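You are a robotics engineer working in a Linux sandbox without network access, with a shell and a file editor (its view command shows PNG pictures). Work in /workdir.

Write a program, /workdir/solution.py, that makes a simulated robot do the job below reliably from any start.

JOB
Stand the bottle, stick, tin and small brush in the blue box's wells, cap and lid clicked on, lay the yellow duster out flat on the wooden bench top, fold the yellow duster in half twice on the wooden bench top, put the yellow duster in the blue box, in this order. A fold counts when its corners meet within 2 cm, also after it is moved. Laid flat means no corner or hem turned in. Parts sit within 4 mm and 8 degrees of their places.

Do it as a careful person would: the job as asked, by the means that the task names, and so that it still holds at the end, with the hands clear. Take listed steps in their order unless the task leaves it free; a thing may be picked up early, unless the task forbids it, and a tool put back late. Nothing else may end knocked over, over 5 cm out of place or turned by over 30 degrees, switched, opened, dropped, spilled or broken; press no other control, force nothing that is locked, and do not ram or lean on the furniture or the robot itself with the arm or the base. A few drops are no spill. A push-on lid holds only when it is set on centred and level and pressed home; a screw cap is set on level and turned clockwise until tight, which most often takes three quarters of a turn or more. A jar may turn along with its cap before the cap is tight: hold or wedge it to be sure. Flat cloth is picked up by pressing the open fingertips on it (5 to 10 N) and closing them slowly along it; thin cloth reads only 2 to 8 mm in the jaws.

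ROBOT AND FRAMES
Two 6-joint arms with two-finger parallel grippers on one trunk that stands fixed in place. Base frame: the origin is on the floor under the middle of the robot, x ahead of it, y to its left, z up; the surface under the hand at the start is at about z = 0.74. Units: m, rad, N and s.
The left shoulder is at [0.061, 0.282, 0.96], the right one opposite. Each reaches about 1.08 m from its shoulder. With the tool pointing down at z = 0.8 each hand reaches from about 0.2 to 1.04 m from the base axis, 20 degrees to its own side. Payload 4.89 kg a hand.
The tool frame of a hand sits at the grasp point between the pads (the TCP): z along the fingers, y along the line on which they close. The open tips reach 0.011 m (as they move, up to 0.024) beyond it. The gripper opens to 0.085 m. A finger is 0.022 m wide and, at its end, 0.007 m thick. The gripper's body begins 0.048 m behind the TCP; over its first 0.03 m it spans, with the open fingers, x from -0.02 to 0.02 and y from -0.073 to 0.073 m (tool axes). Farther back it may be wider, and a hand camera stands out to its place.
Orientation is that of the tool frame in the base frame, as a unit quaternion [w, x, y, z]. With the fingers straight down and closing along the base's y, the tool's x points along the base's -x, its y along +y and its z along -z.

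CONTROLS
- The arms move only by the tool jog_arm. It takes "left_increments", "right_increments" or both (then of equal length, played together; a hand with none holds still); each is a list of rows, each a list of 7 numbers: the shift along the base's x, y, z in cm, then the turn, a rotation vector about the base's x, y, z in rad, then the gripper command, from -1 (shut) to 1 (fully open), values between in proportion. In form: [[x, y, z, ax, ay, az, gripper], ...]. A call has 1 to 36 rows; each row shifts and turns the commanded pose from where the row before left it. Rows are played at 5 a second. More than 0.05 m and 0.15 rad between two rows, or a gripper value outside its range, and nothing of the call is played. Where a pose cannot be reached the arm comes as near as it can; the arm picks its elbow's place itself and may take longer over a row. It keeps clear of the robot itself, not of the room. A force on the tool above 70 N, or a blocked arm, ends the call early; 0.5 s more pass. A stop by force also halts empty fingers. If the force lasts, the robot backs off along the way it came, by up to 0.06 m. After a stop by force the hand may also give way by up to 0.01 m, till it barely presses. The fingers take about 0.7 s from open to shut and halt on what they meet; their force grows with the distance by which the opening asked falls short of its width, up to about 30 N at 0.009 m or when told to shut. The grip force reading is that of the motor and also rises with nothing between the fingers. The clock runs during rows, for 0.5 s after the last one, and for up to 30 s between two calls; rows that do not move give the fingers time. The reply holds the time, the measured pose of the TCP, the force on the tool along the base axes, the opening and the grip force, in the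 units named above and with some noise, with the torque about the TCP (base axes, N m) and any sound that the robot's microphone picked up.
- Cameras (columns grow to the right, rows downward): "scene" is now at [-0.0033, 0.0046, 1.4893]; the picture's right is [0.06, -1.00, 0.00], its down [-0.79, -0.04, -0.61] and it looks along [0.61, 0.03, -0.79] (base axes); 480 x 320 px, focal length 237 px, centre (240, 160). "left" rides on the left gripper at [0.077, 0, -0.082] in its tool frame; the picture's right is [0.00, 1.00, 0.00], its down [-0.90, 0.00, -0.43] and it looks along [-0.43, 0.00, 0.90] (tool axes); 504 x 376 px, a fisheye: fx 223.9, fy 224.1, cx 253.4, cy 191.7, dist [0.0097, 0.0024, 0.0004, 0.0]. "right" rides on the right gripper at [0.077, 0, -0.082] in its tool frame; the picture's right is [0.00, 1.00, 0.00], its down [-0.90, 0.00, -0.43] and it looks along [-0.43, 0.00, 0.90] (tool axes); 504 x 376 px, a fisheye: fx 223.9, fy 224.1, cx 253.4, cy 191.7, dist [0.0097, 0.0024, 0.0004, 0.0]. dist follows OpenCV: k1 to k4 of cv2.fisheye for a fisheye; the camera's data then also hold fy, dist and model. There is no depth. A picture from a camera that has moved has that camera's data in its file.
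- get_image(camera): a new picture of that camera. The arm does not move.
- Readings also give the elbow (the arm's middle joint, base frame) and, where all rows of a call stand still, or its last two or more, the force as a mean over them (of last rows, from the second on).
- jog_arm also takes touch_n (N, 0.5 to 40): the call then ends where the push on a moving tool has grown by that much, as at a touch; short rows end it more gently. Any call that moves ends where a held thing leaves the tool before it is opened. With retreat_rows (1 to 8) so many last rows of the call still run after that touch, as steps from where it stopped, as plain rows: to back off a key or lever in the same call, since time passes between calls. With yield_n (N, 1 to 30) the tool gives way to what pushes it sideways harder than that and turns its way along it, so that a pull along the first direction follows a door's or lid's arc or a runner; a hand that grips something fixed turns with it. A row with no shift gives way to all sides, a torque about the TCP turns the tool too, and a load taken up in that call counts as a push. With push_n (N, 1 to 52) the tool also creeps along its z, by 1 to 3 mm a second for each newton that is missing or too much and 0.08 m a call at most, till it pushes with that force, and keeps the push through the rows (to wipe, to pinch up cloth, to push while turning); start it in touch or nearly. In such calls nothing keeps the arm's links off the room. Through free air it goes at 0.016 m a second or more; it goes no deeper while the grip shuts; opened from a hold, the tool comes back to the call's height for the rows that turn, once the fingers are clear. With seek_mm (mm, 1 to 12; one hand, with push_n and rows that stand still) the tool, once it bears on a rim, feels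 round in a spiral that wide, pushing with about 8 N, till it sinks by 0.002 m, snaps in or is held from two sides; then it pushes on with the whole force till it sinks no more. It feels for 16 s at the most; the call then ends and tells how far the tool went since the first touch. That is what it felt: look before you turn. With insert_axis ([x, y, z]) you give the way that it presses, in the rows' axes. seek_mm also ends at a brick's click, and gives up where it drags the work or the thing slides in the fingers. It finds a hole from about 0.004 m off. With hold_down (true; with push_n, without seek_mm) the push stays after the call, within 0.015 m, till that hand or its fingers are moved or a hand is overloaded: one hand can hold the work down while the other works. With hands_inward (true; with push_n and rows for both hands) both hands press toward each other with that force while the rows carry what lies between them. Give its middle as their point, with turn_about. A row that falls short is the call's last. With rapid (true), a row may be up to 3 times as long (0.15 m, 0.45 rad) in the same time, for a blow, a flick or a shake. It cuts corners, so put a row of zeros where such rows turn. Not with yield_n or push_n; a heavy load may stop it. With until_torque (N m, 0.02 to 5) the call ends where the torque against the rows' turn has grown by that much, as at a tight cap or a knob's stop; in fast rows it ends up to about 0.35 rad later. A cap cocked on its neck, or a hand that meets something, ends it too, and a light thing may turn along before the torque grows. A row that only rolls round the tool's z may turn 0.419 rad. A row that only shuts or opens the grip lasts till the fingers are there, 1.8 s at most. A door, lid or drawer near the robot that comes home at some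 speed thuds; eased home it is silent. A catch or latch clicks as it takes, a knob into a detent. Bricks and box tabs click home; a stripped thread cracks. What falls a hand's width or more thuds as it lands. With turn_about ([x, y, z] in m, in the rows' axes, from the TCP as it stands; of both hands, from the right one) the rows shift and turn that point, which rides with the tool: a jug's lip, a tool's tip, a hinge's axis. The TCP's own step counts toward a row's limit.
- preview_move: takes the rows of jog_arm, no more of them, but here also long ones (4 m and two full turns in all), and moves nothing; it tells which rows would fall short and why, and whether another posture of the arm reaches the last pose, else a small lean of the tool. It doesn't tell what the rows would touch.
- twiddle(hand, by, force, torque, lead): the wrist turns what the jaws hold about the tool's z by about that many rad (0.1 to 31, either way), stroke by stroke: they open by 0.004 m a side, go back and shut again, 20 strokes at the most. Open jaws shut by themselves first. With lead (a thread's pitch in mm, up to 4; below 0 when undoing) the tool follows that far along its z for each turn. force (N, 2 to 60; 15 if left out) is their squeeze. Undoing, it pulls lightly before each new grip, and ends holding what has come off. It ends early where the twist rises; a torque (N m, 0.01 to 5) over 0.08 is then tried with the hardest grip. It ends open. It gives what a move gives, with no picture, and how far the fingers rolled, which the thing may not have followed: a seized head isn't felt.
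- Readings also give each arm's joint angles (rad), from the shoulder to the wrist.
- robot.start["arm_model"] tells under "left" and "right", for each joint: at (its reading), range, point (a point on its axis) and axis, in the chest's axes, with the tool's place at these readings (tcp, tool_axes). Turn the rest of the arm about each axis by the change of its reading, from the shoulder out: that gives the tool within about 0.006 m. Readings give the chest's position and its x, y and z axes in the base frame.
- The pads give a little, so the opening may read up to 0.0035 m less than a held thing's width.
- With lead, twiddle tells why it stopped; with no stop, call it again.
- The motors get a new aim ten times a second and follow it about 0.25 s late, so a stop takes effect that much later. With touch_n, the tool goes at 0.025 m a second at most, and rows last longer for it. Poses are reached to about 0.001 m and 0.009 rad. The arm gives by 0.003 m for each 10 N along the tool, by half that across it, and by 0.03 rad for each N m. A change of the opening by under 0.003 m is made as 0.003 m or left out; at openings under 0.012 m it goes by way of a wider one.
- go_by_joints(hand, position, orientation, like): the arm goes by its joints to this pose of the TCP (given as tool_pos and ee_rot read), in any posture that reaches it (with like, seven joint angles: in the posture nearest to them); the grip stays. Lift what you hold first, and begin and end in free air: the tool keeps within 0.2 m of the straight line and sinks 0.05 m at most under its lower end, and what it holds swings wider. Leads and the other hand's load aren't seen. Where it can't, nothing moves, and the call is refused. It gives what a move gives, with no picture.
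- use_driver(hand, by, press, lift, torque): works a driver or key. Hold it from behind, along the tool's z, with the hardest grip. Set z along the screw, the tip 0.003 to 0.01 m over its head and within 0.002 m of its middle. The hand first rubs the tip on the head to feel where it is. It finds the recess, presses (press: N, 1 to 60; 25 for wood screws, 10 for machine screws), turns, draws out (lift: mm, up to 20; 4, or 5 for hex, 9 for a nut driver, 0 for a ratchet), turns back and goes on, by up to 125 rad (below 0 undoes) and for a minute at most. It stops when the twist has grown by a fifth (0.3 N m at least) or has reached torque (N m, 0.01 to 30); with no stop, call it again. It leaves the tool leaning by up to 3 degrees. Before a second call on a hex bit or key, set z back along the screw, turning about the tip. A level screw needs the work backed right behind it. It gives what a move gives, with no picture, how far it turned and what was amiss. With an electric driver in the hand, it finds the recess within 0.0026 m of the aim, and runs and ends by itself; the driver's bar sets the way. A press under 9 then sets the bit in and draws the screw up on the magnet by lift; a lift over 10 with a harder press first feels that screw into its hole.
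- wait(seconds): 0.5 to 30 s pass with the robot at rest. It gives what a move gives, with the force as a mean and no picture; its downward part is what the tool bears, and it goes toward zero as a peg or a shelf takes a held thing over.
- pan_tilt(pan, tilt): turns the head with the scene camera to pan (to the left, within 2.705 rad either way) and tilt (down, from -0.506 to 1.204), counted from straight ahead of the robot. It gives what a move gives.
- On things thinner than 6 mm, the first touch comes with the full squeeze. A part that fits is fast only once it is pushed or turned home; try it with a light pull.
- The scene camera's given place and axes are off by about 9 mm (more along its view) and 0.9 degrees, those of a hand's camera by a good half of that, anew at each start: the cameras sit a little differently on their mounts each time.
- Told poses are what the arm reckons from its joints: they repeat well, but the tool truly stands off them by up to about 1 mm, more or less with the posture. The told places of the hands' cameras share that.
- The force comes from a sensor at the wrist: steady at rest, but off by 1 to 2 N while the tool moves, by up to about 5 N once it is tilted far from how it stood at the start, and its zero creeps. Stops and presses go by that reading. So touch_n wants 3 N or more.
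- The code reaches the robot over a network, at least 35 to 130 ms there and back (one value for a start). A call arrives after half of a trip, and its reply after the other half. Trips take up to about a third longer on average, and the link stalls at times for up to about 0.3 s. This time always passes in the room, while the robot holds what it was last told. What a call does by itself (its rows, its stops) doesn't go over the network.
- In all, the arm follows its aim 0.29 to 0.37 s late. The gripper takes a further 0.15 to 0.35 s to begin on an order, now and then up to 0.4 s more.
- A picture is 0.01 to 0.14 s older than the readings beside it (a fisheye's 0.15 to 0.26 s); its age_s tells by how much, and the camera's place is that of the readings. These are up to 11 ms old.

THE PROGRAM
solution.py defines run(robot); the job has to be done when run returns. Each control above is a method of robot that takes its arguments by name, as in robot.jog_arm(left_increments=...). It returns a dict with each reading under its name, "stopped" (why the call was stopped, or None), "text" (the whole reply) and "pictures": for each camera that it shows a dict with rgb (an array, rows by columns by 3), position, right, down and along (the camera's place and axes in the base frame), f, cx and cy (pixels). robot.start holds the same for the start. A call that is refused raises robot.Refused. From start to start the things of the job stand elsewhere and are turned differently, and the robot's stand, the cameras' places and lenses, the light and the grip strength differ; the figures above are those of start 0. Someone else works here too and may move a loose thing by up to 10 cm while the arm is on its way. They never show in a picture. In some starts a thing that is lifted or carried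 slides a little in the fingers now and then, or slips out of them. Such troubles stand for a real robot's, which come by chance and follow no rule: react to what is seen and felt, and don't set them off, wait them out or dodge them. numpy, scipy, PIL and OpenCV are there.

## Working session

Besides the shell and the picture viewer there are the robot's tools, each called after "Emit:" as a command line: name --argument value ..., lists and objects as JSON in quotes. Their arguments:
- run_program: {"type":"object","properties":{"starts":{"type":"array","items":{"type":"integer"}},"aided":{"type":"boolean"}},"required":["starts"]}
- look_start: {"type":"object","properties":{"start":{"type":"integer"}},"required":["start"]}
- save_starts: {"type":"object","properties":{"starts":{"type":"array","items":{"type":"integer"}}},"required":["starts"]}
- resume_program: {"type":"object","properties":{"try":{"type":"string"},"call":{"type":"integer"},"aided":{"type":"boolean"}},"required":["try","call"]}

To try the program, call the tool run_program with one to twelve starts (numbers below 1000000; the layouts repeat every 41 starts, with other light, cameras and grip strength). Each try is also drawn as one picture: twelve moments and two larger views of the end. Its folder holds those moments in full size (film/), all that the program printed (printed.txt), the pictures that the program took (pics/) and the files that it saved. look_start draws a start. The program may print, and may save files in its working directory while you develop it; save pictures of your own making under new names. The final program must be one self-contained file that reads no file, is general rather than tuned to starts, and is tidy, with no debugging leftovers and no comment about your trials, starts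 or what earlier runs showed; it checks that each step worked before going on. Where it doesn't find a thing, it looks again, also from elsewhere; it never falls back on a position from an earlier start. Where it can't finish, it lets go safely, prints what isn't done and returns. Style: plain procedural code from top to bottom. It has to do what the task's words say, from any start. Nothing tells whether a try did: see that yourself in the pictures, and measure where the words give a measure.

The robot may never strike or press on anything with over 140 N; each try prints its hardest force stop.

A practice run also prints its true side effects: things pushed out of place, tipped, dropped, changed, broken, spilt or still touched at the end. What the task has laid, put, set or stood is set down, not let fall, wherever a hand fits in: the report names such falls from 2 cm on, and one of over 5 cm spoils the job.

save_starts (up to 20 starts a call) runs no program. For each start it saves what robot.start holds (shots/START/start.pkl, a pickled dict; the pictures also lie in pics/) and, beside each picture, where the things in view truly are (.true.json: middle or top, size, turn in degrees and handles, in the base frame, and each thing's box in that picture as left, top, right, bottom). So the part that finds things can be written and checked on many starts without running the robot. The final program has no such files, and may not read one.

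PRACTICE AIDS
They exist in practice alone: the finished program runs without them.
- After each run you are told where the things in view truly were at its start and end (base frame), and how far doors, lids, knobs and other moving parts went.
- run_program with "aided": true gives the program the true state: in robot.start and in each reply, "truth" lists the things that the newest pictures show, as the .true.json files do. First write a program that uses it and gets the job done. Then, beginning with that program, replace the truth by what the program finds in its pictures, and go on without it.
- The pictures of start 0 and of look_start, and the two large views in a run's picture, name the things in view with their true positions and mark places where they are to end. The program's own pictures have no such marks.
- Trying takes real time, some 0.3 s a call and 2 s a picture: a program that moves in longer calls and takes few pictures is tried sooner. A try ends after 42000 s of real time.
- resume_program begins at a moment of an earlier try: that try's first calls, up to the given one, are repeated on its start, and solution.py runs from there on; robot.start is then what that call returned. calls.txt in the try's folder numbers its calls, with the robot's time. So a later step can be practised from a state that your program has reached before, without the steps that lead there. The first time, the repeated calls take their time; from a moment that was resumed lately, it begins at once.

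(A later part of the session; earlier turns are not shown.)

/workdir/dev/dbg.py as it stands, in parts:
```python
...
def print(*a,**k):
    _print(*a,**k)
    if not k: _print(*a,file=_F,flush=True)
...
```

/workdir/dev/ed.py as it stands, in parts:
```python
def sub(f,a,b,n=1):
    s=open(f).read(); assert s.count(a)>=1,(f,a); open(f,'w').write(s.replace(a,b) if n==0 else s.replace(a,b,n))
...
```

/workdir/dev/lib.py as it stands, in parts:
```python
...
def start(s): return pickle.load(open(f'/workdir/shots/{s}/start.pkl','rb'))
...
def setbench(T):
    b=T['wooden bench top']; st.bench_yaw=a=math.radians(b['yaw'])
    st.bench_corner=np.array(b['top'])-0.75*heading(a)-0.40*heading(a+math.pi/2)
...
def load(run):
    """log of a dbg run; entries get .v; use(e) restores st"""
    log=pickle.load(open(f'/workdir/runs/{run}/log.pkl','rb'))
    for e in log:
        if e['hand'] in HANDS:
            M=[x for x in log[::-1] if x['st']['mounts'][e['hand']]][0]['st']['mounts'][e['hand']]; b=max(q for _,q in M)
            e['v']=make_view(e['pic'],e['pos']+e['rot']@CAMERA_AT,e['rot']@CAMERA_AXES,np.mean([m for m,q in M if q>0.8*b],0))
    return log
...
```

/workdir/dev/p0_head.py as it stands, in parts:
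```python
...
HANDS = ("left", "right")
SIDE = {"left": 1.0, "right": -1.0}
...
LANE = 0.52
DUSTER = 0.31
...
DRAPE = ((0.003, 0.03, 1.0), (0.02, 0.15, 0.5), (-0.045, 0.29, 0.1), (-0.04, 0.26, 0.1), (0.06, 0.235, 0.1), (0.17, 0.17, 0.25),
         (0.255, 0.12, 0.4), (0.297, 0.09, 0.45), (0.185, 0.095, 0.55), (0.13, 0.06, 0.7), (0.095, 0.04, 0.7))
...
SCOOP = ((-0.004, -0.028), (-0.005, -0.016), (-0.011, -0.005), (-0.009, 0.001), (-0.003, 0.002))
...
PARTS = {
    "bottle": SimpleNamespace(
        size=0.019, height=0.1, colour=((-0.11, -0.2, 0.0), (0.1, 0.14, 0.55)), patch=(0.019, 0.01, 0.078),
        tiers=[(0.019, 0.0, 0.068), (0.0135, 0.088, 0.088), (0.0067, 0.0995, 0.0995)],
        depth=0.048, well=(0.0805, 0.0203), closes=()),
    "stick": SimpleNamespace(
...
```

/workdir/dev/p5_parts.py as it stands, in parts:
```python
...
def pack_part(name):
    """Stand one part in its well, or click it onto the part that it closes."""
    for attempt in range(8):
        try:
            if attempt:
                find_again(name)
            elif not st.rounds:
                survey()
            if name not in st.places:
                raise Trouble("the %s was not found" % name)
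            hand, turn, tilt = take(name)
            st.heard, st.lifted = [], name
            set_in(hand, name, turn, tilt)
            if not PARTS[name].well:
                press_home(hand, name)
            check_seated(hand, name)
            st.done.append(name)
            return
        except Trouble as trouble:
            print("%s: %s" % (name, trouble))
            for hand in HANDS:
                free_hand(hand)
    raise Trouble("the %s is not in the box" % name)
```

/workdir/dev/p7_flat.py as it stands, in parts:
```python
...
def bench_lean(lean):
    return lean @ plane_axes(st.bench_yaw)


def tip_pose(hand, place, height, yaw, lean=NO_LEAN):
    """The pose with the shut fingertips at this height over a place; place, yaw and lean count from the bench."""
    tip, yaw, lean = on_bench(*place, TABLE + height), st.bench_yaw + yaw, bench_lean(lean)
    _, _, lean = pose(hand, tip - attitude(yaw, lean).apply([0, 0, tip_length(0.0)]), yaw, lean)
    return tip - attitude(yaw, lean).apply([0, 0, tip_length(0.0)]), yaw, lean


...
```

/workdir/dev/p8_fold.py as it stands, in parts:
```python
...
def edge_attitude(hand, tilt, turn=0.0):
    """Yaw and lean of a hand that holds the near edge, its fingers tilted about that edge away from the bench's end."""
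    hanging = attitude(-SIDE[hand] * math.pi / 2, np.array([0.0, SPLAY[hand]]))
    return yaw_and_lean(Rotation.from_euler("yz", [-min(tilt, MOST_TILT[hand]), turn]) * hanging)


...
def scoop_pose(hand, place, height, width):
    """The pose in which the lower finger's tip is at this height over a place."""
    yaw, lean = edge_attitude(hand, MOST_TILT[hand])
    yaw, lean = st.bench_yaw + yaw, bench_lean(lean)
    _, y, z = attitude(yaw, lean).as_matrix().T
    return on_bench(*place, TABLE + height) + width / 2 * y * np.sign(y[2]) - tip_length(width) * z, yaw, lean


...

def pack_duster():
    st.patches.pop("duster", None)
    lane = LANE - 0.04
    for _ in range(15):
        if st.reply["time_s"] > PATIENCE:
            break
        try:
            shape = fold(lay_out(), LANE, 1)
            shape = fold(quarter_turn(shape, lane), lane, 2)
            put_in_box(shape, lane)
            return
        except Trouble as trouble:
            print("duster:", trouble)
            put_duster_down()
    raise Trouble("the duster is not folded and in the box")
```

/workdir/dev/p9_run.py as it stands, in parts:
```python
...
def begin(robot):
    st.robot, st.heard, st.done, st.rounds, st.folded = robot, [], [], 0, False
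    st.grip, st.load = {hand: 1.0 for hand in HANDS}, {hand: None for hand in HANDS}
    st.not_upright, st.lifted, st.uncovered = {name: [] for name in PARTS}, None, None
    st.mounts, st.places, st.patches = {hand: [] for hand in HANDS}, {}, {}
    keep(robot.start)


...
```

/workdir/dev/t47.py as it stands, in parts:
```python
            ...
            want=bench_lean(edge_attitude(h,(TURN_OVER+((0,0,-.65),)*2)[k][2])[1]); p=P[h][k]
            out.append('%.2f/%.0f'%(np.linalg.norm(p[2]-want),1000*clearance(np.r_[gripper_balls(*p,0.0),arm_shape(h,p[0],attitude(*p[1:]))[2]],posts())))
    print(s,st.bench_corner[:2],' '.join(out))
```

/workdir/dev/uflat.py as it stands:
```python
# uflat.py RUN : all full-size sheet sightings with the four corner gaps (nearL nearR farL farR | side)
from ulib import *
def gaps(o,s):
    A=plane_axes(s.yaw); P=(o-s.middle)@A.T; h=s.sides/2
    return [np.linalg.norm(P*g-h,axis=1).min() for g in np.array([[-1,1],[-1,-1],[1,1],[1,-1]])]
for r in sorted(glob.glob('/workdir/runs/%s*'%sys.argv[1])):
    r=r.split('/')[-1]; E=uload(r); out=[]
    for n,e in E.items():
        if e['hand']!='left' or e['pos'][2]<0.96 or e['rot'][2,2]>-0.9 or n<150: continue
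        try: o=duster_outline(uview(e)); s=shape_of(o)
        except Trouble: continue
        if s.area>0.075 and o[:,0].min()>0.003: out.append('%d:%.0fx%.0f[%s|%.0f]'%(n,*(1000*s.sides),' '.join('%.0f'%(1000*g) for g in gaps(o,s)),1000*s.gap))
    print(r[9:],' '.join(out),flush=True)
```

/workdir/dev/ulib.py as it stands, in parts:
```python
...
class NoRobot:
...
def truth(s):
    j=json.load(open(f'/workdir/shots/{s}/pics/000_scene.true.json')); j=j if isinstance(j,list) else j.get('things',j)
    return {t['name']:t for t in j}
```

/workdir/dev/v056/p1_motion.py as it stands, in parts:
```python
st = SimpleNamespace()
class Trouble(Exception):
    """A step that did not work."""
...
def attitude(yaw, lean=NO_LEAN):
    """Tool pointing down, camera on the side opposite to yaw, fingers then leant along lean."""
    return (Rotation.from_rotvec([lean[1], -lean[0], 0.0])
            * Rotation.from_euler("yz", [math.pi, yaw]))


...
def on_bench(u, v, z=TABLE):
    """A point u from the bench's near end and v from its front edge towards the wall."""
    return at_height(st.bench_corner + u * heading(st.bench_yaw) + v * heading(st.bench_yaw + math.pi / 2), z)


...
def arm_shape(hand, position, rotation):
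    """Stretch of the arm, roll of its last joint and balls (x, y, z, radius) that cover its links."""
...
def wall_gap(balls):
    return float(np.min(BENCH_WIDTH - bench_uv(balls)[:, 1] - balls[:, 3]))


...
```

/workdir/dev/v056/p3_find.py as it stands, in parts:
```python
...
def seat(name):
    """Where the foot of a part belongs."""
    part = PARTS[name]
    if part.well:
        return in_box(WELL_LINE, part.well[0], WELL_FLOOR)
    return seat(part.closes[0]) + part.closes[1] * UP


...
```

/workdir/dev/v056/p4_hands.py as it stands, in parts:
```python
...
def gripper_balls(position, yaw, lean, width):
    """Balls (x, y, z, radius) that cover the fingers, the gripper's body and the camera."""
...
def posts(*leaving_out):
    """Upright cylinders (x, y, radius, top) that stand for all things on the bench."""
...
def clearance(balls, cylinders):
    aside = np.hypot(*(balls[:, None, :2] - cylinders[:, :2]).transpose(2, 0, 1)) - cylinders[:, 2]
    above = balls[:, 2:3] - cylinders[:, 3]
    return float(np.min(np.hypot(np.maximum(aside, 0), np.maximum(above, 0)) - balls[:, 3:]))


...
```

Emit:
run_program --starts '[0,7,10,23,37,39,44,45,46,54]' --aided true

```text
start 0: the program ran to its end; ended at 268 s after 158 calls; force stops 0; side effects: none; picture: runs/061_start0/film.png
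truly, at the start (base frame, m): cleaner bottle middle [0.538, 0.165, 0.79], turned -14.0 degrees; filler stick middle [0.855, -0.075, 0.769], turned 116.0 degrees; wax tin middle [0.64, 0.012, 0.759], turned -47.0 degrees; seam brush middle [0.957, 0.1, 0.757], turned 68.0 degrees; bottle cap middle [0.581, 0.09, 0.753], turned -45.0 degrees; tin lid middle [0.828, 0.036, 0.745], turned -30.0 degrees; yellow duster middle [0.667, 0.14, 0.759], its own corners [[0.689, 0.196, 0.75], [0.762, 0.181, 0.745], [0.595, 0.08, 0.741], [0.57, 0.142, 0.741]], 26% lying open; wooden bench top top [1.064, -0.308, 0.74], turned -45.0 degrees; blue box top [0.471, -0.047, 0.744], turned -45.0 degrees; green tray middle [0.636, -0.325, 0.752], turned -45.0 degrees; care kit box middle [0.499, -0.074, 0.756], turned -45.0 degrees
truly, at the end (base frame, m): cleaner bottle middle [0.538, 0.165, 0.79], turned -14.0 degrees; filler stick middle [0.855, -0.075, 0.769], turned 116.0 degrees; wax tin middle [0.64, 0.012, 0.759], turned -47.0 degrees; seam brush middle [0.957, 0.1, 0.757], turned 68.0 degrees; bottle cap middle [0.581, 0.09, 0.753], turned -45.0 degrees; tin lid middle [0.825, 0.053, 0.745], turned -36.0 degrees; yellow duster middle [0.667, 0.14, 0.759], its own corners [[0.689, 0.196, 0.75], [0.762, 0.181, 0.745], [0.595, 0.08, 0.741], [0.57, 0.142, 0.741]], 26% lying open; wooden bench top top [1.064, -0.308, 0.74], turned -45.0 degrees; blue box top [0.471, -0.047, 0.744], turned -45.0 degrees; care kit box middle [0.499, -0.074, 0.756], turned -45.0 degrees; green tray middle [0.636, -0.325, 0.752], turned -45.0 degrees
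h0.013(0); tip True tilt 180 z 0.745 [  2.5 -32.3]; the part is not in the left hand
h0.050(180);   [54] STOP stopped in row 2 (left hand): the held thing left the tool; the commanded pose is now the 
lid: it slipped out of the fingers
h0.047(180); tip True tilt 90 z 0.765 [0.9 0.2]; tip False tilt 84 z 0.765 [-9.6 -3.8]; tip True tilt 0 z 0.745 [-0.5 -0.3]; lid: the lid lay upside down
h0.015(0); HELD tilt 0 z 0.746 179

start 7: the program ran to its end; ended at 222 s after 129 calls; force stops 0; side effects: none; picture: runs/061_start7/film.png
truly, at the start (base frame, m): cleaner bottle middle [0.609, 0.249, 0.79], turned -167.0 degrees; filler stick middle [0.904, -0.037, 0.769], turned 53.0 degrees; wax tin middle [0.659, 0.062, 0.759], turned -40.0 degrees; seam brush middle [0.74, 0.04, 0.757], turned 177.0 degrees; bottle cap middle [0.617, 0.126, 0.753], turned -45.0 degrees; tin lid middle [0.852, 0.032, 0.745], turned 58.0 degrees; yellow duster middle [0.703, 0.176, 0.76], its own corners [[0.724, 0.231, 0.75], [0.797, 0.217, 0.745], [0.634, 0.122, 0.75], [0.606, 0.177, 0.741]], 25% lying open; wooden bench top top [1.1, -0.272, 0.74], turned -45.0 degrees; blue box top [0.507, -0.012, 0.744], turned -45.0 degrees; green tray middle [0.672, -0.29, 0.752], turned -45.0 degrees; care kit box middle [0.534, -0.039, 0.756], turned -45.0 degrees
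truly, at the end (base frame, m): cleaner bottle middle [0.609, 0.249, 0.79], turned -167.0 degrees; filler stick middle [0.904, -0.037, 0.769], turned 53.0 degrees; wax tin middle [0.659, 0.062, 0.759], turned -40.0 degrees; seam brush middle [0.74, 0.04, 0.757], turned 177.0 degrees; bottle cap middle [0.617, 0.126, 0.753], turned -45.0 degrees; tin lid middle [0.861, 0.032, 0.745], turned 58.0 degrees; yellow duster middle [0.703, 0.176, 0.76], its own corners [[0.724, 0.231, 0.75], [0.797, 0.217, 0.745], [0.634, 0.122, 0.75], [0.606, 0.177, 0.741]], 25% lying open; wooden bench top top [1.1, -0.272, 0.74], turned -45.0 degrees; blue box top [0.507, -0.012, 0.744], turned -45.0 degrees; care kit box middle [0.534, -0.039, 0.756], turned -45.0 degrees; green tray middle [0.672, -0.29, 0.752], turned -45.0 degrees
h0.007(0); tip True tilt 90 z 0.765 [-4.6  0.7]; tip True tilt 180 z 0.745 [-0.5  0.9]; the lid lay upside down
h0.042(180); tip True tilt 90 z 0.765 [-0.5  1. ]; tip True tilt 0 z 0.745 [-0.1  1.5]; lid: the lid lay upside down
h0.006(0); HELD tilt 0 z 0.746 116

start 10: the program ran to its end; ended at 441 s after 263 calls; force stops 0; side effects: none; picture: runs/061_start10/film.png
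truly, at the start (base frame, m): cleaner bottle middle [0.548, 0.176, 0.79], turned -42.0 degrees; filler stick middle [0.755, -0.18, 0.769], turned -65.0 degrees; wax tin middle [0.709, 0.051, 0.759], turned -56.0 degrees; seam brush middle [1.03, 0.12, 0.757], turned -90.0 degrees; bottle cap middle [0.687, 0.3, 0.753], turned -42.0 degrees; tin lid middle [0.859, -0.028, 0.745], turned 31.0 degrees; yellow duster middle [0.702, 0.175, 0.757], its own corners [[0.724, 0.231, 0.75], [0.797, 0.217, 0.744], [0.629, 0.116, 0.741], [0.605, 0.178, 0.741]], 26% lying open; wooden bench top top [1.1, -0.272, 0.74], turned -45.0 degrees; blue box top [0.507, -0.012, 0.744], turned -45.0 degrees; care kit box middle [0.534, -0.039, 0.756], turned -45.0 degrees; green tray middle [0.672, -0.29, 0.752], turned -45.0 degrees
truly, at the end (base frame, m): cleaner bottle middle [0.548, 0.176, 0.79], turned -42.0 degrees; filler stick middle [0.755, -0.18, 0.769], turned -65.0 degrees; wax tin middle [0.709, 0.048, 0.759], turned -59.0 degrees; seam brush middle [1.03, 0.12, 0.757], turned -90.0 degrees; bottle cap middle [0.687, 0.3, 0.753], turned -42.0 degrees; tin lid middle [0.777, -0.024, 0.745], turned -7.0 degrees; yellow duster middle [0.749, 0.131, 0.752], its own corners [[0.7, 0.198, 0.741], [0.801, 0.23, 0.741], [0.659, 0.099, 0.741], [0.681, 0.107, 0.741]], 24% lying open; wooden bench top top [1.1, -0.272, 0.74], turned -45.0 degrees; blue box top [0.508, -0.012, 0.744], turned -45.0 degrees; care kit box middle [0.535, -0.039, 0.756], turned -45.0 degrees; green tray middle [0.672, -0.29, 0.752], turned -45.0 degrees
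h0.011(0); tip True tilt 180 z 0.745 [  1.6 -31.8]; the part is not in the right hand
h0.042(180); on duster tilt 164 z 0.762
lid: the duster lay on the lid
lid: the lid lay on the duster
lid: the duster lay on the lid
lid: the lid lay on the duster
h0.041(180); tip True tilt 90 z 0.765 [ 0.2 -0.1]; tip True tilt 0 z 0.745 [-1.   0.7]; lid: the lid lay upside down
h0.008(0); HELD tilt 0 z 0.746 309

start 23: the program ran to its end; ended at 93 s after 56 calls; force stops 0; side effects: none; picture: runs/061_start23/film.png
truly, at the start (base frame, m): cleaner bottle middle [0.563, 0.17, 0.79], turned -43.0 degrees; filler stick middle [0.8, -0.08, 0.769], turned -5.0 degrees; wax tin middle [0.928, 0.07, 0.759], turned 53.0 degrees; seam brush middle [0.858, 0.031, 0.757], turned 100.0 degrees; bottle cap middle [0.632, 0.248, 0.753], turned 74.0 degrees; tin lid middle [0.762, -0.006, 0.745], turned -9.0 degrees; yellow duster middle [0.702, 0.175, 0.757], its own corners [[0.724, 0.231, 0.75], [0.797, 0.217, 0.744], [0.629, 0.116, 0.741], [0.605, 0.178, 0.741]], 26% lying open; wooden bench top top [1.1, -0.272, 0.74], turned -45.0 degrees; blue box top [0.507, -0.012, 0.744], turned -45.0 degrees; green tray middle [0.672, -0.29, 0.752], turned -45.0 degrees; care kit box middle [0.534, -0.039, 0.756], turned -45.0 degrees
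truly, at the end (base frame, m): cleaner bottle middle [0.563, 0.17, 0.79], turned -43.0 degrees; filler stick middle [0.8, -0.08, 0.769], turned -5.0 degrees; wax tin middle [0.928, 0.07, 0.759], turned 53.0 degrees; seam brush middle [0.858, 0.031, 0.757], turned 100.0 degrees; bottle cap middle [0.632, 0.248, 0.753], turned 74.0 degrees; tin lid middle [0.759, 0.021, 0.745], turned -14.0 degrees; yellow duster middle [0.702, 0.175, 0.757], its own corners [[0.724, 0.231, 0.75], [0.797, 0.217, 0.744], [0.629, 0.116, 0.741], [0.605, 0.178, 0.741]], 26% lying open; wooden bench top top [1.1, -0.272, 0.74], turned -45.0 degrees; blue box top [0.507, -0.012, 0.744], turned -45.0 degrees; care kit box middle [0.534, -0.039, 0.756], turned -45.0 degrees; green tray middle [0.672, -0.29, 0.752], turned -45.0 degrees
the lid is not where it was
lid: the lid is not where it was
h0.008(0); HELD tilt 0 z 0.746 45

start 37: the program ran to its end; ended at 283 s after 158 calls; force stops 0; side effects: none; picture: runs/061_start37/film.png
truly, at the start (base frame, m): cleaner bottle middle [0.773, 0.068, 0.79], turned -93.0 degrees; filler stick middle [0.865, -0.001, 0.769], turned -41.0 degrees; wax tin middle [0.808, 0.159, 0.759], turned -60.0 degrees; seam brush middle [0.937, 0.035, 0.757], turned 135.0 degrees; bottle cap middle [0.582, 0.13, 0.753], turned -44.0 degrees; tin lid middle [0.767, -0.203, 0.745], turned -119.0 degrees; yellow duster middle [0.702, 0.175, 0.757], its own corners [[0.724, 0.231, 0.75], [0.797, 0.217, 0.744], [0.629, 0.116, 0.741], [0.605, 0.178, 0.741]], 26% lying open; wooden bench top top [1.1, -0.272, 0.74], turned -45.0 degrees; blue box top [0.507, -0.012, 0.744], turned -45.0 degrees; care kit box middle [0.534, -0.039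, 0.756], turned -45.0 degrees; green tray middle [0.672, -0.29, 0.752], turned -45.0 degrees
truly, at the end (base frame, m): cleaner bottle middle [0.773, 0.068, 0.79], turned -93.0 degrees; filler stick middle [0.865, -0.001, 0.769], turned -41.0 degrees; wax tin middle [0.808, 0.159, 0.759], turned -60.0 degrees; seam brush middle [0.937, 0.035, 0.757], turned 135.0 degrees; bottle cap middle [0.582, 0.13, 0.753], turned -44.0 degrees; tin lid middle [0.788, -0.236, 0.745], turned -138.0 degrees; yellow duster middle [0.702, 0.175, 0.757], its own corners [[0.724, 0.231, 0.75], [0.797, 0.217, 0.744], [0.629, 0.116, 0.741], [0.605, 0.178, 0.741]], 26% lying open; wooden bench top top [1.1, -0.272, 0.74], turned -45.0 degrees; blue box top [0.507, -0.012, 0.744], turned -45.0 degrees; green tray middle [0.672, -0.29, 0.752], turned -45.0 degrees; care kit box middle [0.534, -0.039, 0.756], turned -45.0 degrees
h0.010(0); tip True tilt 180 z 0.745 [-19.5 -24.9]; the part is not in the right hand
h0.059(180); tip True tilt 180 z 0.745 [-2.5 30.3]; lid: the part is not in the right hand
h0.041(180); tip True tilt 90 z 0.765 [-2.3 -0.2]; tip True tilt 0 z 0.745 [-0.  -0.3]; lid: the lid lay upside down
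h0.009(0); HELD tilt 0 z 0.746 192

start 39: the program ran to its end; ended at 146 s after 80 calls; force stops 0; side effects: none; picture: runs/061_start39/film.png
truly, at the start (base frame, m): cleaner bottle middle [0.828, -0.15, 0.79], turned -136.0 degrees; filler stick middle [0.918, -0.148, 0.769], turned 134.0 degrees; wax tin middle [0.727, -0.044, 0.759], turned -52.0 degrees; seam brush middle [0.983, -0.078, 0.757], turned -44.0 degrees; bottle cap middle [0.654, 0.14, 0.753], turned 6.0 degrees; tin lid middle [0.864, -0.076, 0.745], turned 19.0 degrees; yellow duster middle [0.737, 0.069, 0.758], its own corners [[0.76, 0.125, 0.75], [0.832, 0.111, 0.744], [0.665, 0.01, 0.741], [0.64, 0.072, 0.741]], 26% lying open; wooden bench top top [1.135, -0.378, 0.74], turned -45.0 degrees; blue box top [0.542, -0.118, 0.744], turned -45.0 degrees; green tray middle [0.707, -0.396, 0.752], turned -45.0 degrees; care kit box middle [0.569, -0.145, 0.756], turned -45.0 degrees
truly, at the end (base frame, m): cleaner bottle middle [0.827, -0.15, 0.79], turned -136.0 degrees; filler stick middle [0.918, -0.148, 0.769], turned 134.0 degrees; wax tin middle [0.727, -0.044, 0.759], turned -52.0 degrees; seam brush middle [0.983, -0.078, 0.757], turned -44.0 degrees; bottle cap middle [0.654, 0.14, 0.753], turned 6.0 degrees; tin lid middle [0.84, -0.074, 0.745], turned 97.0 degrees; yellow duster middle [0.737, 0.069, 0.758], its own corners [[0.76, 0.125, 0.75], [0.832, 0.111, 0.744], [0.665, 0.01, 0.741], [0.64, 0.072, 0.741]], 26% lying open; wooden bench top top [1.135, -0.378, 0.74], turned -45.0 degrees; blue box top [0.542, -0.118, 0.744], turned -45.0 degrees; care kit box middle [0.569, -0.145, 0.756], turned -45.0 degrees; green tray middle [0.707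, -0.396, 0.752], turned -45.0 degrees
h0.009(0);   [25] STOP stopped in row 18 (left hand): the held thing left the tool; the commanded pose is now the
it slipped out of the fingers
dev the lid is not where it was
lid: the lid is not where it was
h0.010(0); HELD tilt 0 z 0.746 51

start 44: the program ran to its end; ended at 328 s after 215 calls; force stops 0; side effects: none; picture: runs/061_start44/film.png
truly, at the start (base frame, m): cleaner bottle middle [0.558, 0.1, 0.79], turned -55.0 degrees; filler stick middle [0.712, -0.041, 0.769], turned -98.0 degrees; wax tin middle [0.833, 0.027, 0.759], turned -64.0 degrees; seam brush middle [0.781, -0.229, 0.757], turned -124.0 degrees; bottle cap middle [0.965, 0.135, 0.753], turned 58.0 degrees; tin lid middle [0.639, 0.192, 0.745], turned 114.0 degrees; yellow duster middle [0.702, 0.104, 0.757], its own corners [[0.724, 0.16, 0.75], [0.797, 0.146, 0.744], [0.629, 0.045, 0.741], [0.605, 0.107, 0.741]], 26% lying open; wooden bench top top [1.1, -0.343, 0.74], turned -45.0 degrees; blue box top [0.507, -0.082, 0.744], turned -45.0 degrees; care kit box middle [0.534, -0.11, 0.756], turned -45.0 degrees; green tray middle [0.672, -0.361, 0.752], turned -45.0 degrees
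truly, at the end (base frame, m): cleaner bottle middle [0.558, 0.1, 0.79], turned -55.0 degrees; filler stick middle [0.712, -0.041, 0.769], turned -98.0 degrees; wax tin middle [0.833, 0.027, 0.759], turned -64.0 degrees; seam brush middle [0.781, -0.229, 0.757], turned -124.0 degrees; bottle cap middle [0.965, 0.135, 0.753], turned 58.0 degrees; tin lid middle [0.762, 0.23, 0.745], turned 80.0 degrees; yellow duster middle [0.707, 0.062, 0.751], its own corners [[0.713, 0.133, 0.741], [0.8, 0.147, 0.744], [0.64, 0.028, 0.741], [0.628, 0.084, 0.741]], 29% lying open; wooden bench top top [1.1, -0.343, 0.74], turned -45.0 degrees; blue box top [0.507, -0.082, 0.744], turned -45.0 degrees; green tray middle [0.672, -0.361, 0.752], turned -45.0 degrees; care kit box middle [0.534, -0.11, 0.756], turned -45.0 degrees
h0.010(0); tip True tilt 90 z 0.765 [-2.3 -0.4]; tip True tilt 180 z 0.745 [-0.5 -0.7]; the lid lay upside down
h0.047(180); on duster tilt 165 z 0.757
lid: the duster lay on the lid
lid: the lid lay on the duster
h0.050(180); tip True tilt 90 z 0.765 [-2.1  0.3]; tip True tilt 0 z 0.745 [-0.1  0.6]; lid: the lid lay upside down
h0.009(0); HELD tilt 0 z 0.746 204

start 45: the program ran to its end; ended at 215 s after 115 calls; force stops 0; side effects: none; picture: runs/061_start45/film.png
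truly, at the start (base frame, m): cleaner bottle middle [0.562, 0.174, 0.79], turned -44.0 degrees; filler stick middle [0.771, 0.161, 0.769], turned -78.0 degrees; wax tin middle [0.66, -0.057, 0.759], turned -59.0 degrees; seam brush middle [0.767, -0.19, 0.757], turned -113.0 degrees; bottle cap middle [0.545, 0.051, 0.753], turned -48.0 degrees; tin lid middle [0.84, -0.129, 0.745], turned -80.0 degrees; yellow duster middle [0.632, 0.104, 0.758], its own corners [[0.654, 0.16, 0.75], [0.726, 0.146, 0.744], [0.56, 0.044, 0.744], [0.535, 0.107, 0.741]], 26% lying open; wooden bench top top [1.029, -0.343, 0.74], turned -45.0 degrees; blue box top [0.436, -0.082, 0.744], turned -45.0 degrees; green tray middle [0.601, -0.361, 0.752], turned -45.0 degrees; care kit box middle [0.463, -0.11, 0.756], turned -45.0 degrees
truly, at the end (base frame, m): cleaner bottle middle [0.562, 0.174, 0.79], turned -44.0 degrees; filler stick middle [0.771, 0.161, 0.769], turned -78.0 degrees; wax tin middle [0.66, -0.057, 0.759], turned -59.0 degrees; seam brush middle [0.767, -0.19, 0.757], turned -113.0 degrees; bottle cap middle [0.545, 0.051, 0.753], turned -48.0 degrees; tin lid middle [0.847, -0.123, 0.745], turned -56.0 degrees; yellow duster middle [0.632, 0.104, 0.758], its own corners [[0.654, 0.16, 0.75], [0.726, 0.146, 0.744], [0.56, 0.044, 0.744], [0.535, 0.107, 0.741]], 26% lying open; wooden bench top top [1.029, -0.343, 0.74], turned -45.0 degrees; blue box top [0.436, -0.082, 0.744], turned -45.0 degrees; green tray middle [0.601, -0.361, 0.752], turned -45.0 degrees; care kit box middle [0.463, -0.11, 0.756], turned -45.0 degrees
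h0.009(0); tip True tilt 180 z 0.745 [  4.4 -32.2]; the part is not in the right hand
h0.038(180); tip True tilt 90 z 0.765 [0.6 0.1]; tip True tilt 0 z 0.745 [ 0.2 -0.4]; lid: the lid lay upside down
h0.011(0); HELD tilt 0 z 0.746 113

start 46: the program ran to its end; ended at 296 s after 160 calls; force stops 0; side effects: none; picture: runs/061_start46/film.png
truly, at the start (base frame, m): cleaner bottle middle [0.88, 0.007, 0.79], turned -112.0 degrees; filler stick middle [0.581, 0.223, 0.769], turned 16.0 degrees; wax tin middle [0.64, 0.021, 0.759], turned -37.0 degrees; seam brush middle [0.816, 0.138, 0.757], turned 113.0 degrees; bottle cap middle [0.761, -0.177, 0.753], turned -145.0 degrees; tin lid middle [0.819, -0.069, 0.745], turned -42.0 degrees; yellow duster middle [0.666, 0.14, 0.758], its own corners [[0.689, 0.196, 0.75], [0.762, 0.181, 0.744], [0.594, 0.081, 0.741], [0.569, 0.142, 0.741]], 26% lying open; wooden bench top top [1.064, -0.308, 0.74], turned -45.0 degrees; blue box top [0.471, -0.047, 0.744], turned -45.0 degrees; green tray middle [0.636, -0.325, 0.752], turned -45.0 degrees; care kit box middle [0.499, -0.074, 0.756], turned -45.0 degrees
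truly, at the end (base frame, m): cleaner bottle middle [0.88, 0.007, 0.79], turned -112.0 degrees; filler stick middle [0.581, 0.223, 0.769], turned 16.0 degrees; wax tin middle [0.64, 0.021, 0.759], turned -37.0 degrees; seam brush middle [0.816, 0.138, 0.757], turned 113.0 degrees; bottle cap middle [0.761, -0.177, 0.753], turned -145.0 degrees; tin lid middle [0.769, -0.089, 0.745], turned -100.0 degrees; yellow duster middle [0.666, 0.14, 0.758], its own corners [[0.689, 0.196, 0.75], [0.762, 0.181, 0.744], [0.594, 0.081, 0.741], [0.569, 0.142, 0.741]], 26% lying open; wooden bench top top [1.064, -0.308, 0.74], turned -45.0 degrees; blue box top [0.471, -0.047, 0.744], turned -45.0 degrees; care kit box middle [0.499, -0.074, 0.756], turned -45.0 degrees; green tray middle [0.636, -0.325, 0.752], turned -45.0 degrees
h0.016(0); tip True tilt 180 z 0.745 [ 22.4 -22.9]; the part is not in the right hand
h0.048(180); tip True tilt 180 z 0.745 [ 8.4 31.5]; lid: the part is not in the right hand
h0.042(180); tip True tilt 90 z 0.765 [-1.8 -0.2]; tip True tilt 0 z 0.745 [-0.5 -0.3]; lid: the lid lay upside down
h0.014(0); HELD tilt 0 z 0.746 199

start 54: the program ran to its end; ended at 240 s after 142 calls; force stops 0; side effects: none; picture: runs/061_start54/film.png
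truly, at the start (base frame, m): cleaner bottle middle [0.48, 0.116, 0.79], turned -97.0 degrees; filler stick middle [0.649, -0.08, 0.769], turned 32.0 degrees; wax tin middle [0.769, 0.101, 0.759], turned 51.0 degrees; seam brush middle [0.683, -0.026, 0.757], turned 1.0 degrees; bottle cap middle [0.552, 0.162, 0.753], turned -112.0 degrees; tin lid middle [0.771, -0.267, 0.745], turned -127.0 degrees; yellow duster middle [0.631, 0.104, 0.757], its own corners [[0.654, 0.16, 0.75], [0.726, 0.146, 0.744], [0.559, 0.045, 0.741], [0.534, 0.107, 0.741]], 26% lying open; wooden bench top top [1.029, -0.343, 0.74], turned -45.0 degrees; blue box top [0.436, -0.082, 0.744], turned -45.0 degrees; care kit box middle [0.463, -0.11, 0.756], turned -45.0 degrees; green tray middle [0.601, -0.361, 0.752], turned -45.0 degrees
truly, at the end (base frame, m): cleaner bottle middle [0.48, 0.116, 0.79], turned -97.0 degrees; filler stick middle [0.649, -0.08, 0.769], turned 32.0 degrees; wax tin middle [0.769, 0.101, 0.759], turned 51.0 degrees; seam brush middle [0.683, -0.026, 0.757], turned 1.0 degrees; bottle cap middle [0.552, 0.162, 0.753], turned -112.0 degrees; tin lid middle [0.721, -0.307, 0.745], turned -175.0 degrees; yellow duster middle [0.631, 0.104, 0.757], its own corners [[0.654, 0.16, 0.75], [0.726, 0.146, 0.744], [0.559, 0.045, 0.741], [0.534, 0.107, 0.741]], 26% lying open; wooden bench top top [1.029, -0.343, 0.74], turned -45.0 degrees; blue box top [0.436, -0.082, 0.744], turned -45.0 degrees; green tray middle [0.601, -0.361, 0.752], turned -45.0 degrees; care kit box middle [0.463, -0.11, 0.756], turned -45.0 degrees
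h0.009(0); tip True tilt 90 z 0.765 [ 1.  -0.8]; tip True tilt 180 z 0.745 [ 0.1 -0.1]; the lid lay upside down
h0.039(180); tip True tilt 90 z 0.765 [0. 1.]; tip True tilt 0 z 0.745 [-0.  -0.4]; lid: the lid lay upside down
lid: the lid is not where it was
h0.009(0); HELD tilt 0 z 0.746 137
```

```bash
cd /workdir/dev; cat > t50.py <<'EOF'
import pickle,numpy as np,cv2
ims=[]
for r in ('061_start23','061_start54'):
    L=pickle.load(open(f'/workdir/runs/{r}/log.pkl','rb'))
    for i,e in enumerate(L):
        if e['tag'].startswith('take'):
            p=e['st']['places'].get('lid'); t=e['truth']['tin lid']['centre']
            print(r,i,np.round(p[0],3),np.round(t,3))
            if np.linalg.norm((p[0]-t)[:2])>0.015: ims.append(np.asarray(e['pic']['rgb'])[...,::-1])
cv2.imwrite('/tmp/m.png',np.hstack(ims))
EOF
rm -f /tmp/m.png; python3 t50.py
```

```text
061_start23 4 [ 0.758 -0.008  0.74 ] [ 0.824 -0.025  0.745]
061_start23 5 [ 0.758 -0.008  0.74 ] [ 0.824 -0.025  0.745]
061_start23 10 [ 0.821 -0.025  0.74 ] [ 0.824 -0.025  0.745]
061_start23 11 [ 0.824 -0.026  0.74 ] [ 0.824 -0.025  0.745]
061_start54 4 [ 0.771 -0.268  0.74 ] [ 0.771 -0.267  0.745]
061_start54 5 [ 0.771 -0.266  0.74 ] [ 0.771 -0.267  0.745]
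061_start54 8 [ 0.748 -0.279  0.74 ] [ 0.748 -0.279  0.745]
061_start54 9 [ 0.747 -0.279  0.74 ] [ 0.748 -0.279  0.745]
061_start54 16 [0.484 0.119 0.74 ] [ 0.72  -0.307  0.745]
061_start54 21 [ 0.72  -0.307  0.74 ] [ 0.72  -0.307  0.745]
061_start54 22 [ 0.719 -0.308  0.74 ] [ 0.72  -0.307  0.745]
```

```bash
cd /workdir/dev; sed -i 's/    for attempt in range(8):\n        try:/XX/' p5_parts.py; python3 - <<'EOF'
from ed import *
sub('p5_parts.py','''    for attempt in range(8):
        try:
            if attempt:''','''    for attempt in range(10):
        try:
            if attempt:''')
EOF
./build.sh; python3 smoke.py 0 39 25 2>&1 | uniq -c | head -40; ls -d ../runs/*start25; python3 - <<'EOF'
import json
for s in (25,0):
    j=json.load(open(f'/workdir/shots/{s}/pics/000_scene.true.json')); j=j if isinstance(j,list) else j.get('things',j)
    for t in j: print(s,t['name'],t.get('centre') or t.get('top'),t.get('yaw'),t.get('size'))
EOF
```

```text
1959 ../solution.py
      1   lean added left [-0.028  0.686  0.193] 0.05
      1 0 ok, time 309
      1   lean added left [-0.028  0.686  0.193] 0.05
      1 39 ok, time 310
      1 duster: the left hand cannot reach [0.34 0.46 0.79]
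      1   lean added left [-0.028  0.686  0.193] 0.25
      1   lean added left [-0.02   0.646  0.043] 0.8
      1 duster: the left hand cannot reach [0.33 0.43 0.91]
      1   lean added left [-0.028  0.686  0.193] 0.25
      1   lean added left [-0.02   0.646  0.043] 0.8
      1 duster: the left hand cannot reach [0.33 0.43 0.91]
      1   lean added left [-0.028  0.686  0.193] 0.25
      1   lean added left [-0.02   0.646  0.043] 0.8
      1 duster: the left hand cannot reach [0.33 0.43 0.91]
      1   lean added left [-0.028  0.686  0.193] 0.25
      1   lean added left [-0.02   0.646  0.043] 0.8
      1 duster: the left hand cannot reach [0.33 0.43 0.91]
      1   lean added left [-0.028  0.686  0.193] 0.25
      1   lean added left [-0.02   0.646  0.043] 0.8
      1 duster: the left hand cannot reach [0.33 0.43 0.91]
      1   lean added left [-0.028  0.686  0.193] 0.25
      1   lean added left [-0.02   0.646  0.043] 0.8
      1 duster: the left hand cannot reach [0.33 0.43 0.91]
      1   lean added left [-0.028  0.686  0.193] 0.25
      1   lean added left [-0.02   0.646  0.043] 0.8
      1 duster: the left hand cannot reach [0.33 0.43 0.91]
      1   lean added left [-0.028  0.686  0.193] 0.25
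      1   lean added left [-0.02   0.646  0.043] 0.8
      1 duster: the left hand cannot reach [0.33 0.43 0.91]
      1   lean added left [-0.028  0.686  0.193] 0.25
      1   lean added left [-0.02   0.646  0.043] 0.8
      1 duster: the left hand cannot reach [0.33 0.43 0.91]
      1   lean added left [-0.028  0.686  0.193] 0.25
      1   lean added left [-0.02   0.646  0.043] 0.8
      1 duster: the left hand cannot reach [0.33 0.43 0.91]
      1   lean added left [-0.028  0.686  0.193] 0.25
      1   lean added left [-0.02   0.646  0.043] 0.8
      1 duster: the left hand cannot reach [0.33 0.43 0.91]
      1   lean added left [-0.028  0.686  0.193] 0.25
      1   lean added left [-0.02   0.646  0.043] 0.8
../runs/012_start25
../runs/040_start25
25 cleaner bottle [0.382, 0.117, 0.79] 173.0 [0.038, 0.038, 0.1]
25 filler stick [0.756, 0.436, 0.769] -3.0 [0.021, 0.021, 0.058]
25 wax tin [0.582, 0.132, 0.759] 6.0 [0.048, 0.048, 0.038]
25 seam brush [0.806, 0.264, 0.757] -50.0 [0.055, 0.027, 0.034]
25 bottle cap [0.702, 0.312, 0.753] -136.0 [0.034, 0.034, 0.027]
25 tin lid [0.795, 0.066, 0.745] 122.0 [0.05, 0.05, 0.011]
25 yellow duster [0.473, 0.22, 0.757] None None
25 wooden bench top [1.07, 0.185, 0.74] 0.0 [1.48, 0.78]
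25 blue box [0.466, -0.05, 0.744] 0.0 [0.224, 0.226]
25 green tray [0.78, -0.13, 0.752] 0.0 [0.16, 0.085, 0.024]
25 care kit box [0.505, -0.05, 0.756] 0.0 [0.31, 0.235, 0.032]
0 cleaner bottle [0.538, 0.165, 0.79] -14.0 [0.038, 0.038, 0.1]
0 filler stick [0.855, -0.075, 0.769] 116.0 [0.021, 0.021, 0.058]
0 wax tin [0.64, 0.012, 0.759] -47.0 [0.048, 0.048, 0.038]
0 seam brush [0.957, 0.1, 0.757] 68.0 [0.055, 0.027, 0.034]
0 bottle cap [0.581, 0.09, 0.753] -45.0 [0.034, 0.034, 0.027]
0 tin lid [0.828, 0.036, 0.745] -30.0 [0.05, 0.05, 0.011]
0 yellow duster [0.667, 0.14, 0.759] None None
0 wooden bench top [1.064, -0.308, 0.74] -45.0 [1.48, 0.78]
0 blue box [0.471, -0.047, 0.744] -45.0 [0.224, 0.226]
0 green tray [0.636, -0.325, 0.752] -45.0 [0.16, 0.085, 0.024]
0 care kit box [0.499, -0.074, 0.756] -45.0 [0.31, 0.235, 0.032]
```

View /workdir/shots/25/pics/000_scene.png

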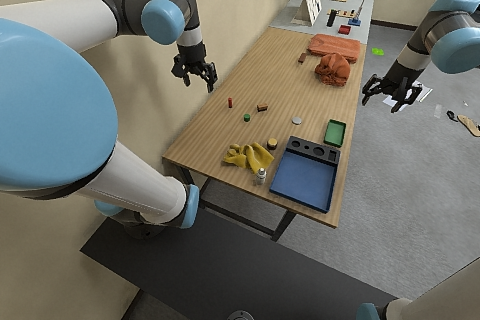

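```bash
cd /workdir/dev; cat > t51.py <<'EOF'
from ulib import *
for s in (25,0):
    T=truth(s); begin(NoRobot(start(s))); setbench(T); st.box=on_bench(0.185,0.165); st.box_yaw=st.bench_yaw; st.done=list(PARTS); st.places={n:(seat(n),st.box_yaw) for n in PARTS}
    print(s,st.bench_corner)
    # map of least added lean for the left hand, upright, yaw -pi/2 ; rows u, cols v
    for z in (0.03,0.3):
        print('z',z,'v:',*['%4.2f'%v for v in np.arange(0.5,0.7,0.02)])
        for u in (-0.04,0.02,0.1,0.2,0.3,0.4):
            row=[]
            for v in np.arange(0.5,0.7,0.02):
                try: row.append('%4.2f'%np.linalg.norm(tip_pose('left',(u,v),z,-math.pi/2)[2]))
                except Trouble: row.append('  - ')
            print('u%5.2f   '%u,*row)
    if s: 
      for L in (0.44,0.45,0.46,0.47):
        out=[]
        for h in HANDS:
            v=L+SIDE[h]*0.129; o=[]
            for u,z in ((-0.03,0.04),(-0.028,-0.028))+SCOOP[::4]:
                p=scoop_pose(h,(u,v),z,0.06); a=arm_shape(h,p[0],attitude(*p[1:])); o.append('%.0f/%.2f'%(1000*wall_gap(a[2]),a[0]))
            for w,z,t in DRAPE:
                try:
                    p=tip_pose(h,(w,v),z,*edge_attitude(h,t)); o.append('%.2f/%.0f'%(np.linalg.norm(p[2]-bench_lean(edge_attitude(h,t)[1])),1000*clearance(np.r_[gripper_balls(*p,0.0),arm_shape(h,p[0],attitude(*p[1:]))[2]],posts())))
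                except Trouble: o.append('-')
            print(L,h,*o)
EOF
python3 t51.py
```

```text
25 [ 0.32 -0.22  0.74]
z 0.03 v: 0.50 0.52 0.54 0.56 0.58 0.60 0.62 0.64 0.66 0.68
u-0.04    0.40 0.50 0.60 0.70 0.85 0.95   -    -    -    - 
u 0.02    0.05 0.15 0.25 0.35 0.45 0.55 0.70 0.85 0.95   - 
u 0.10    0.00 0.00 0.00 0.00 0.00 0.00 0.00 0.00 0.05 0.15
u 0.20    0.00 0.00 0.00 0.00 0.00 0.00 0.00 0.05 0.15 0.20
u 0.30    0.00 0.00 0.00 0.00 0.00 0.00 0.00 0.10 0.15 0.25
u 0.40    0.00 0.00 0.00 0.00 0.00 0.00 0.00 0.10 0.20 0.25
z 0.3 v: 0.50 0.52 0.54 0.56 0.58 0.60 0.62 0.64 0.66 0.68
u-0.04    0.00 0.00 0.00 0.00 0.00 0.00 0.00 0.00 0.00 0.00
u 0.02    0.00 0.00 0.00 0.00 0.00 0.00 0.00 0.00 0.00 0.00
u 0.10    0.00 0.00 0.00 0.00 0.00 0.00 0.00 0.00 0.05 0.15
u 0.20    0.00 0.00 0.00 0.00 0.00 0.00 0.00 0.05 0.15 0.20
u 0.30    0.00 0.00 0.00 0.00 0.00 0.00 0.00 0.10 0.15 0.25
u 0.40    0.00 0.00 0.00 0.00 0.00 0.00 0.00 0.10 0.20 0.25
0.44 left 38/0.13 22/0.20 -75/0.20 -73/0.17 0.85/194 - 0.00/389 0.00/368 0.00/345 0.00/310 0.00/291 0.00/283 0.00/284 0.65/214 0.65/191
0.44 right 479/0.36 479/0.37 479/0.38 479/0.37 0.00/33 0.00/118 0.00/269 0.00/238 0.00/203 0.00/128 0.00/48 0.00/27 0.00/63 0.00/32 0.00/20
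0.45 left 29/0.13 11/0.20 -95/0.20 -91/0.17 0.80/169 - 0.00/396 0.00/376 0.00/353 0.00/319 0.00/301 0.00/292 0.00/294 0.65/222 0.65/199
0.45 right 469/0.37 469/0.38 469/0.39 469/0.38 0.00/40 0.00/121 0.00/270 0.00/240 0.00/204 0.00/132 0.00/56 0.00/25 0.00/67 0.00/39 0.00/29
0.46 left 16/0.13 -5/0.20 -117/0.19 -112/0.17 0.80/148 - 0.00/403 0.00/383 0.00/361 0.00/328 0.00/310 0.00/301 0.05/303 0.65/230 0.65/213
0.46 right 459/0.38 459/0.39 459/0.40 459/0.39 0.00/48 0.00/124 0.00/271 0.00/241 0.00/206 0.00/137 0.00/65 0.00/23 0.00/72 0.00/46 0.00/37
0.47 left -2/0.13 -28/0.20 -141/0.19 -133/0.16 0.80/131 - 0.00/411 0.00/391 0.00/370 0.00/338 0.00/320 0.00/311 0.05/313 0.70/233 0.70/216
0.47 right 449/0.39 449/0.40 449/0.41 449/0.40 0.00/56 0.00/127 0.00/273 0.00/243 0.00/208 0.00/142 0.00/69 0.00/22 0.00/78 0.00/54 0.00/45
0 [ 0.25 -0.06  0.74]
z 0.03 v: 0.50 0.52 0.54 0.56 0.58 0.60 0.62 0.64 0.66 0.68
u-0.04    0.00 0.00 0.00 0.00 0.00 0.00 0.00 0.00 0.00 0.00
u 0.02    0.00 0.00 0.00 0.00 0.00 0.00 0.00 0.00 0.00 0.00
u 0.10    0.00 0.00 0.00 0.00 0.00 0.00 0.00 0.00 0.00 0.00
u 0.20    0.00 0.00 0.00 0.00 0.00 0.00 0.00 0.00 0.00 0.00
u 0.30    0.00 0.00 0.00 0.00 0.00 0.00 0.00 0.00 0.00 0.00
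u 0.40    0.05 0.10 0.10 0.15 0.20 0.20 0.25 0.30 0.35 0.40
z 0.3 v: 0.50 0.52 0.54 0.56 0.58 0.60 0.62 0.64 0.66 0.68
u-0.04    0.00 0.00 0.00 0.00 0.00 0.00 0.00 0.00 0.00 0.00
u 0.02    0.00 0.00 0.00 0.00 0.00 0.00 0.00 0.00 0.00 0.00
u 0.10    0.00 0.00 0.00 0.00 0.00 0.00 0.00 0.00 0.00 0.00
u 0.20    0.00 0.00 0.00 0.00 0.00 0.00 0.00 0.00 0.00 0.00
u 0.30    0.00 0.00 0.05 0.05 0.10 0.15 0.15 0.20 0.25 0.25
u 0.40    0.30 0.35 0.35 0.40 0.45 0.45 0.50 0.55 0.55 0.60
```

```bash
cd /workdir/dev; python3 - <<'EOF'
from ed import *
sub('p8_fold.py','''def pack_duster():
    st.patches.pop("duster", None)
''','''def pack_duster():
    """Lay the duster out, fold it twice and put it in the box; after a step that went wrong, start over."""
    position, yaw, lean = scoop_pose("left", (0.0, LANE + DUSTER / 2), 0.0, 0.06)
    if wall_gap(arm_shape("left", position, attitude(yaw, lean))[2]) < -0.03:
        raise Trouble("the wall leaves the left arm no room to fold the duster")
    st.patches.pop("duster", None)
''')
EOF
./build.sh; cat > t52.py <<'EOF'
from ulib import *
o=[]
for s in range(41):
    T=truth(s); begin(NoRobot(start(s))); setbench(T)
    position, yaw, lean = scoop_pose("left", (0.0, LANE + DUSTER / 2), 0.0, 0.06)
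    o.append('%d:%.0f'%(s,1000*wall_gap(arm_shape("left", position, attitude(yaw, lean))[2])))
print(*o)
EOF
python3 t52.py; python3 uflat.py 056; python3 smoke.py 0 39 25
```

```text
1963 ../solution.py
0:19 1:19 2:19 3:19 4:19 5:19 6:19 7:19 8:19 9:19 10:19 11:19 12:19 13:19 14:19 15:19 16:19 17:19 18:19 19:19 20:19 21:19 22:19 23:19 24:19 25:19 26:19 27:19 28:19 29:19 30:19 31:19 32:19 33:19 34:19 35:19 36:19 37:19 38:19 39:19 40:19
44 308:313x306[1 8 10 8|10]
45 541:310x292[9 10 10 13|19] 574:315x305[1 4 4 9|9]
46 342:314x306[2 8 10 2|10]
47 
48 435:316x307[2 4 3 10|10]
49 327:304x267[0 6 50 7|50] 360:316x307[3 4 2 5|5]
50 294:314x305[1 6 8 8|8]
51 378:312x304[1 6 10 6|10]
52 363:312x281[8 4 14 8|14] 396:314x306[2 6 9 8|9] 484:313x291[11 15 13 7|15] 516:316x306[6 3 6 10|10]
53 351:314x268[4 5 20 6|20] 384:315x307[4 3 3 9|9]
54 294:311x305[2 9 6 18|18] 327:313x308[1 7 3 20|20] 361:314x309[2 6 5 20|20] 394:314x308[1 4 3 21|21] 503:305x264[3 7 46 9|46] 535:313x304[3 5 6 19|19] 899:312x299[0 8 28 5|28] 931:314x306[4 3 7 29|29] 962:315x306[4 2 9 29|29] 994:315x306[3 3 9 28|28] 1137:312x301[5 14 19 4|19] 1168:314x306[11 1 1 16|16] 1200:314x306[12 3 2 16|16] 1231:314x306[12 2 2 15|15]
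55 
  lean added left [-0.028  0.686  0.193] 0.05
0 ok, time 309
  lean added left [-0.028  0.686  0.193] 0.05
39 ok, time 310
duster: the left hand cannot reach [0.34 0.46 0.79]
  lean added left [-0.028  0.686  0.193] 0.25
  lean added left [-0.02   0.646  0.043] 0.8
duster: the left hand cannot reach [0.33 0.43 0.91]
  lean added left [-0.028  0.686  0.193] 0.25
  lean added left [-0.02   0.646  0.043] 0.8
duster: the left hand cannot reach [0.33 0.43 0.91]
  lean added left [-0.028  0.686  0.193] 0.25
  lean added left [-0.02   0.646  0.043] 0.8
duster: the left hand cannot reach [0.33 0.43 0.91]
  lean added left [-0.028  0.686  0.193] 0.25
  lean added left [-0.02   0.646  0.043] 0.8
duster: the left hand cannot reach [0.33 0.43 0.91]
  lean added left [-0.028  0.686  0.193] 0.25
  lean added left [-0.02   0.646  0.043] 0.8
duster: the left hand cannot reach [0.33 0.43 0.91]
  lean added left [-0.028  0.686  0.193] 0.25
  lean added left [-0.02   0.646  0.043] 0.8
duster: the left hand cannot reach [0.33 0.43 0.91]
  lean added left [-0.028  0.686  0.193] 0.25
  lean added left [-0.02   0.646  0.043] 0.8
duster: the left hand cannot reach [0.33 0.43 0.91]
  lean added left [-0.028  0.686  0.193] 0.25
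  lean added left [-0.02   0.646  0.043] 0.8
duster: the left hand cannot reach [0.33 0.43 0.91]
  lean added left [-0.028  0.686  0.193] 0.25
  lean added left [-0.02   0.646  0.043] 0.8
duster: the left hand cannot reach [0.33 0.43 0.91]
  lean added left [-0.028  0.686  0.193] 0.25
  lean added left [-0.02   0.646  0.043] 0.8
duster: the left hand cannot reach [0.33 0.43 0.91]
  lean added left [-0.028  0.686  0.193] 0.25
  lean added left [-0.02   0.646  0.043] 0.8
duster: the left hand cannot reach [0.33 0.43 0.91]
  lean added left [-0.028  0.686  0.193] 0.25
  lean added left [-0.02   0.646  0.043] 0.8
duster: the left hand cannot reach [0.33 0.43 0.91]
  lean added left [-0.028  0.686  0.193] 0.25
  lean added left [-0.02   0.646  0.043] 0.8
duster: the left hand cannot reach [0.33 0.43 0.91]
  lean added left [-0.028  0.686  0.193] 0.25
  lean added left [-0.02   0.646  0.043] 0.8
duster: the left hand cannot reach [0.33 0.43 0.91]
Stopped, because the duster is not folded and in the box
Not in the box: folded duster
25 ok, time 617
```

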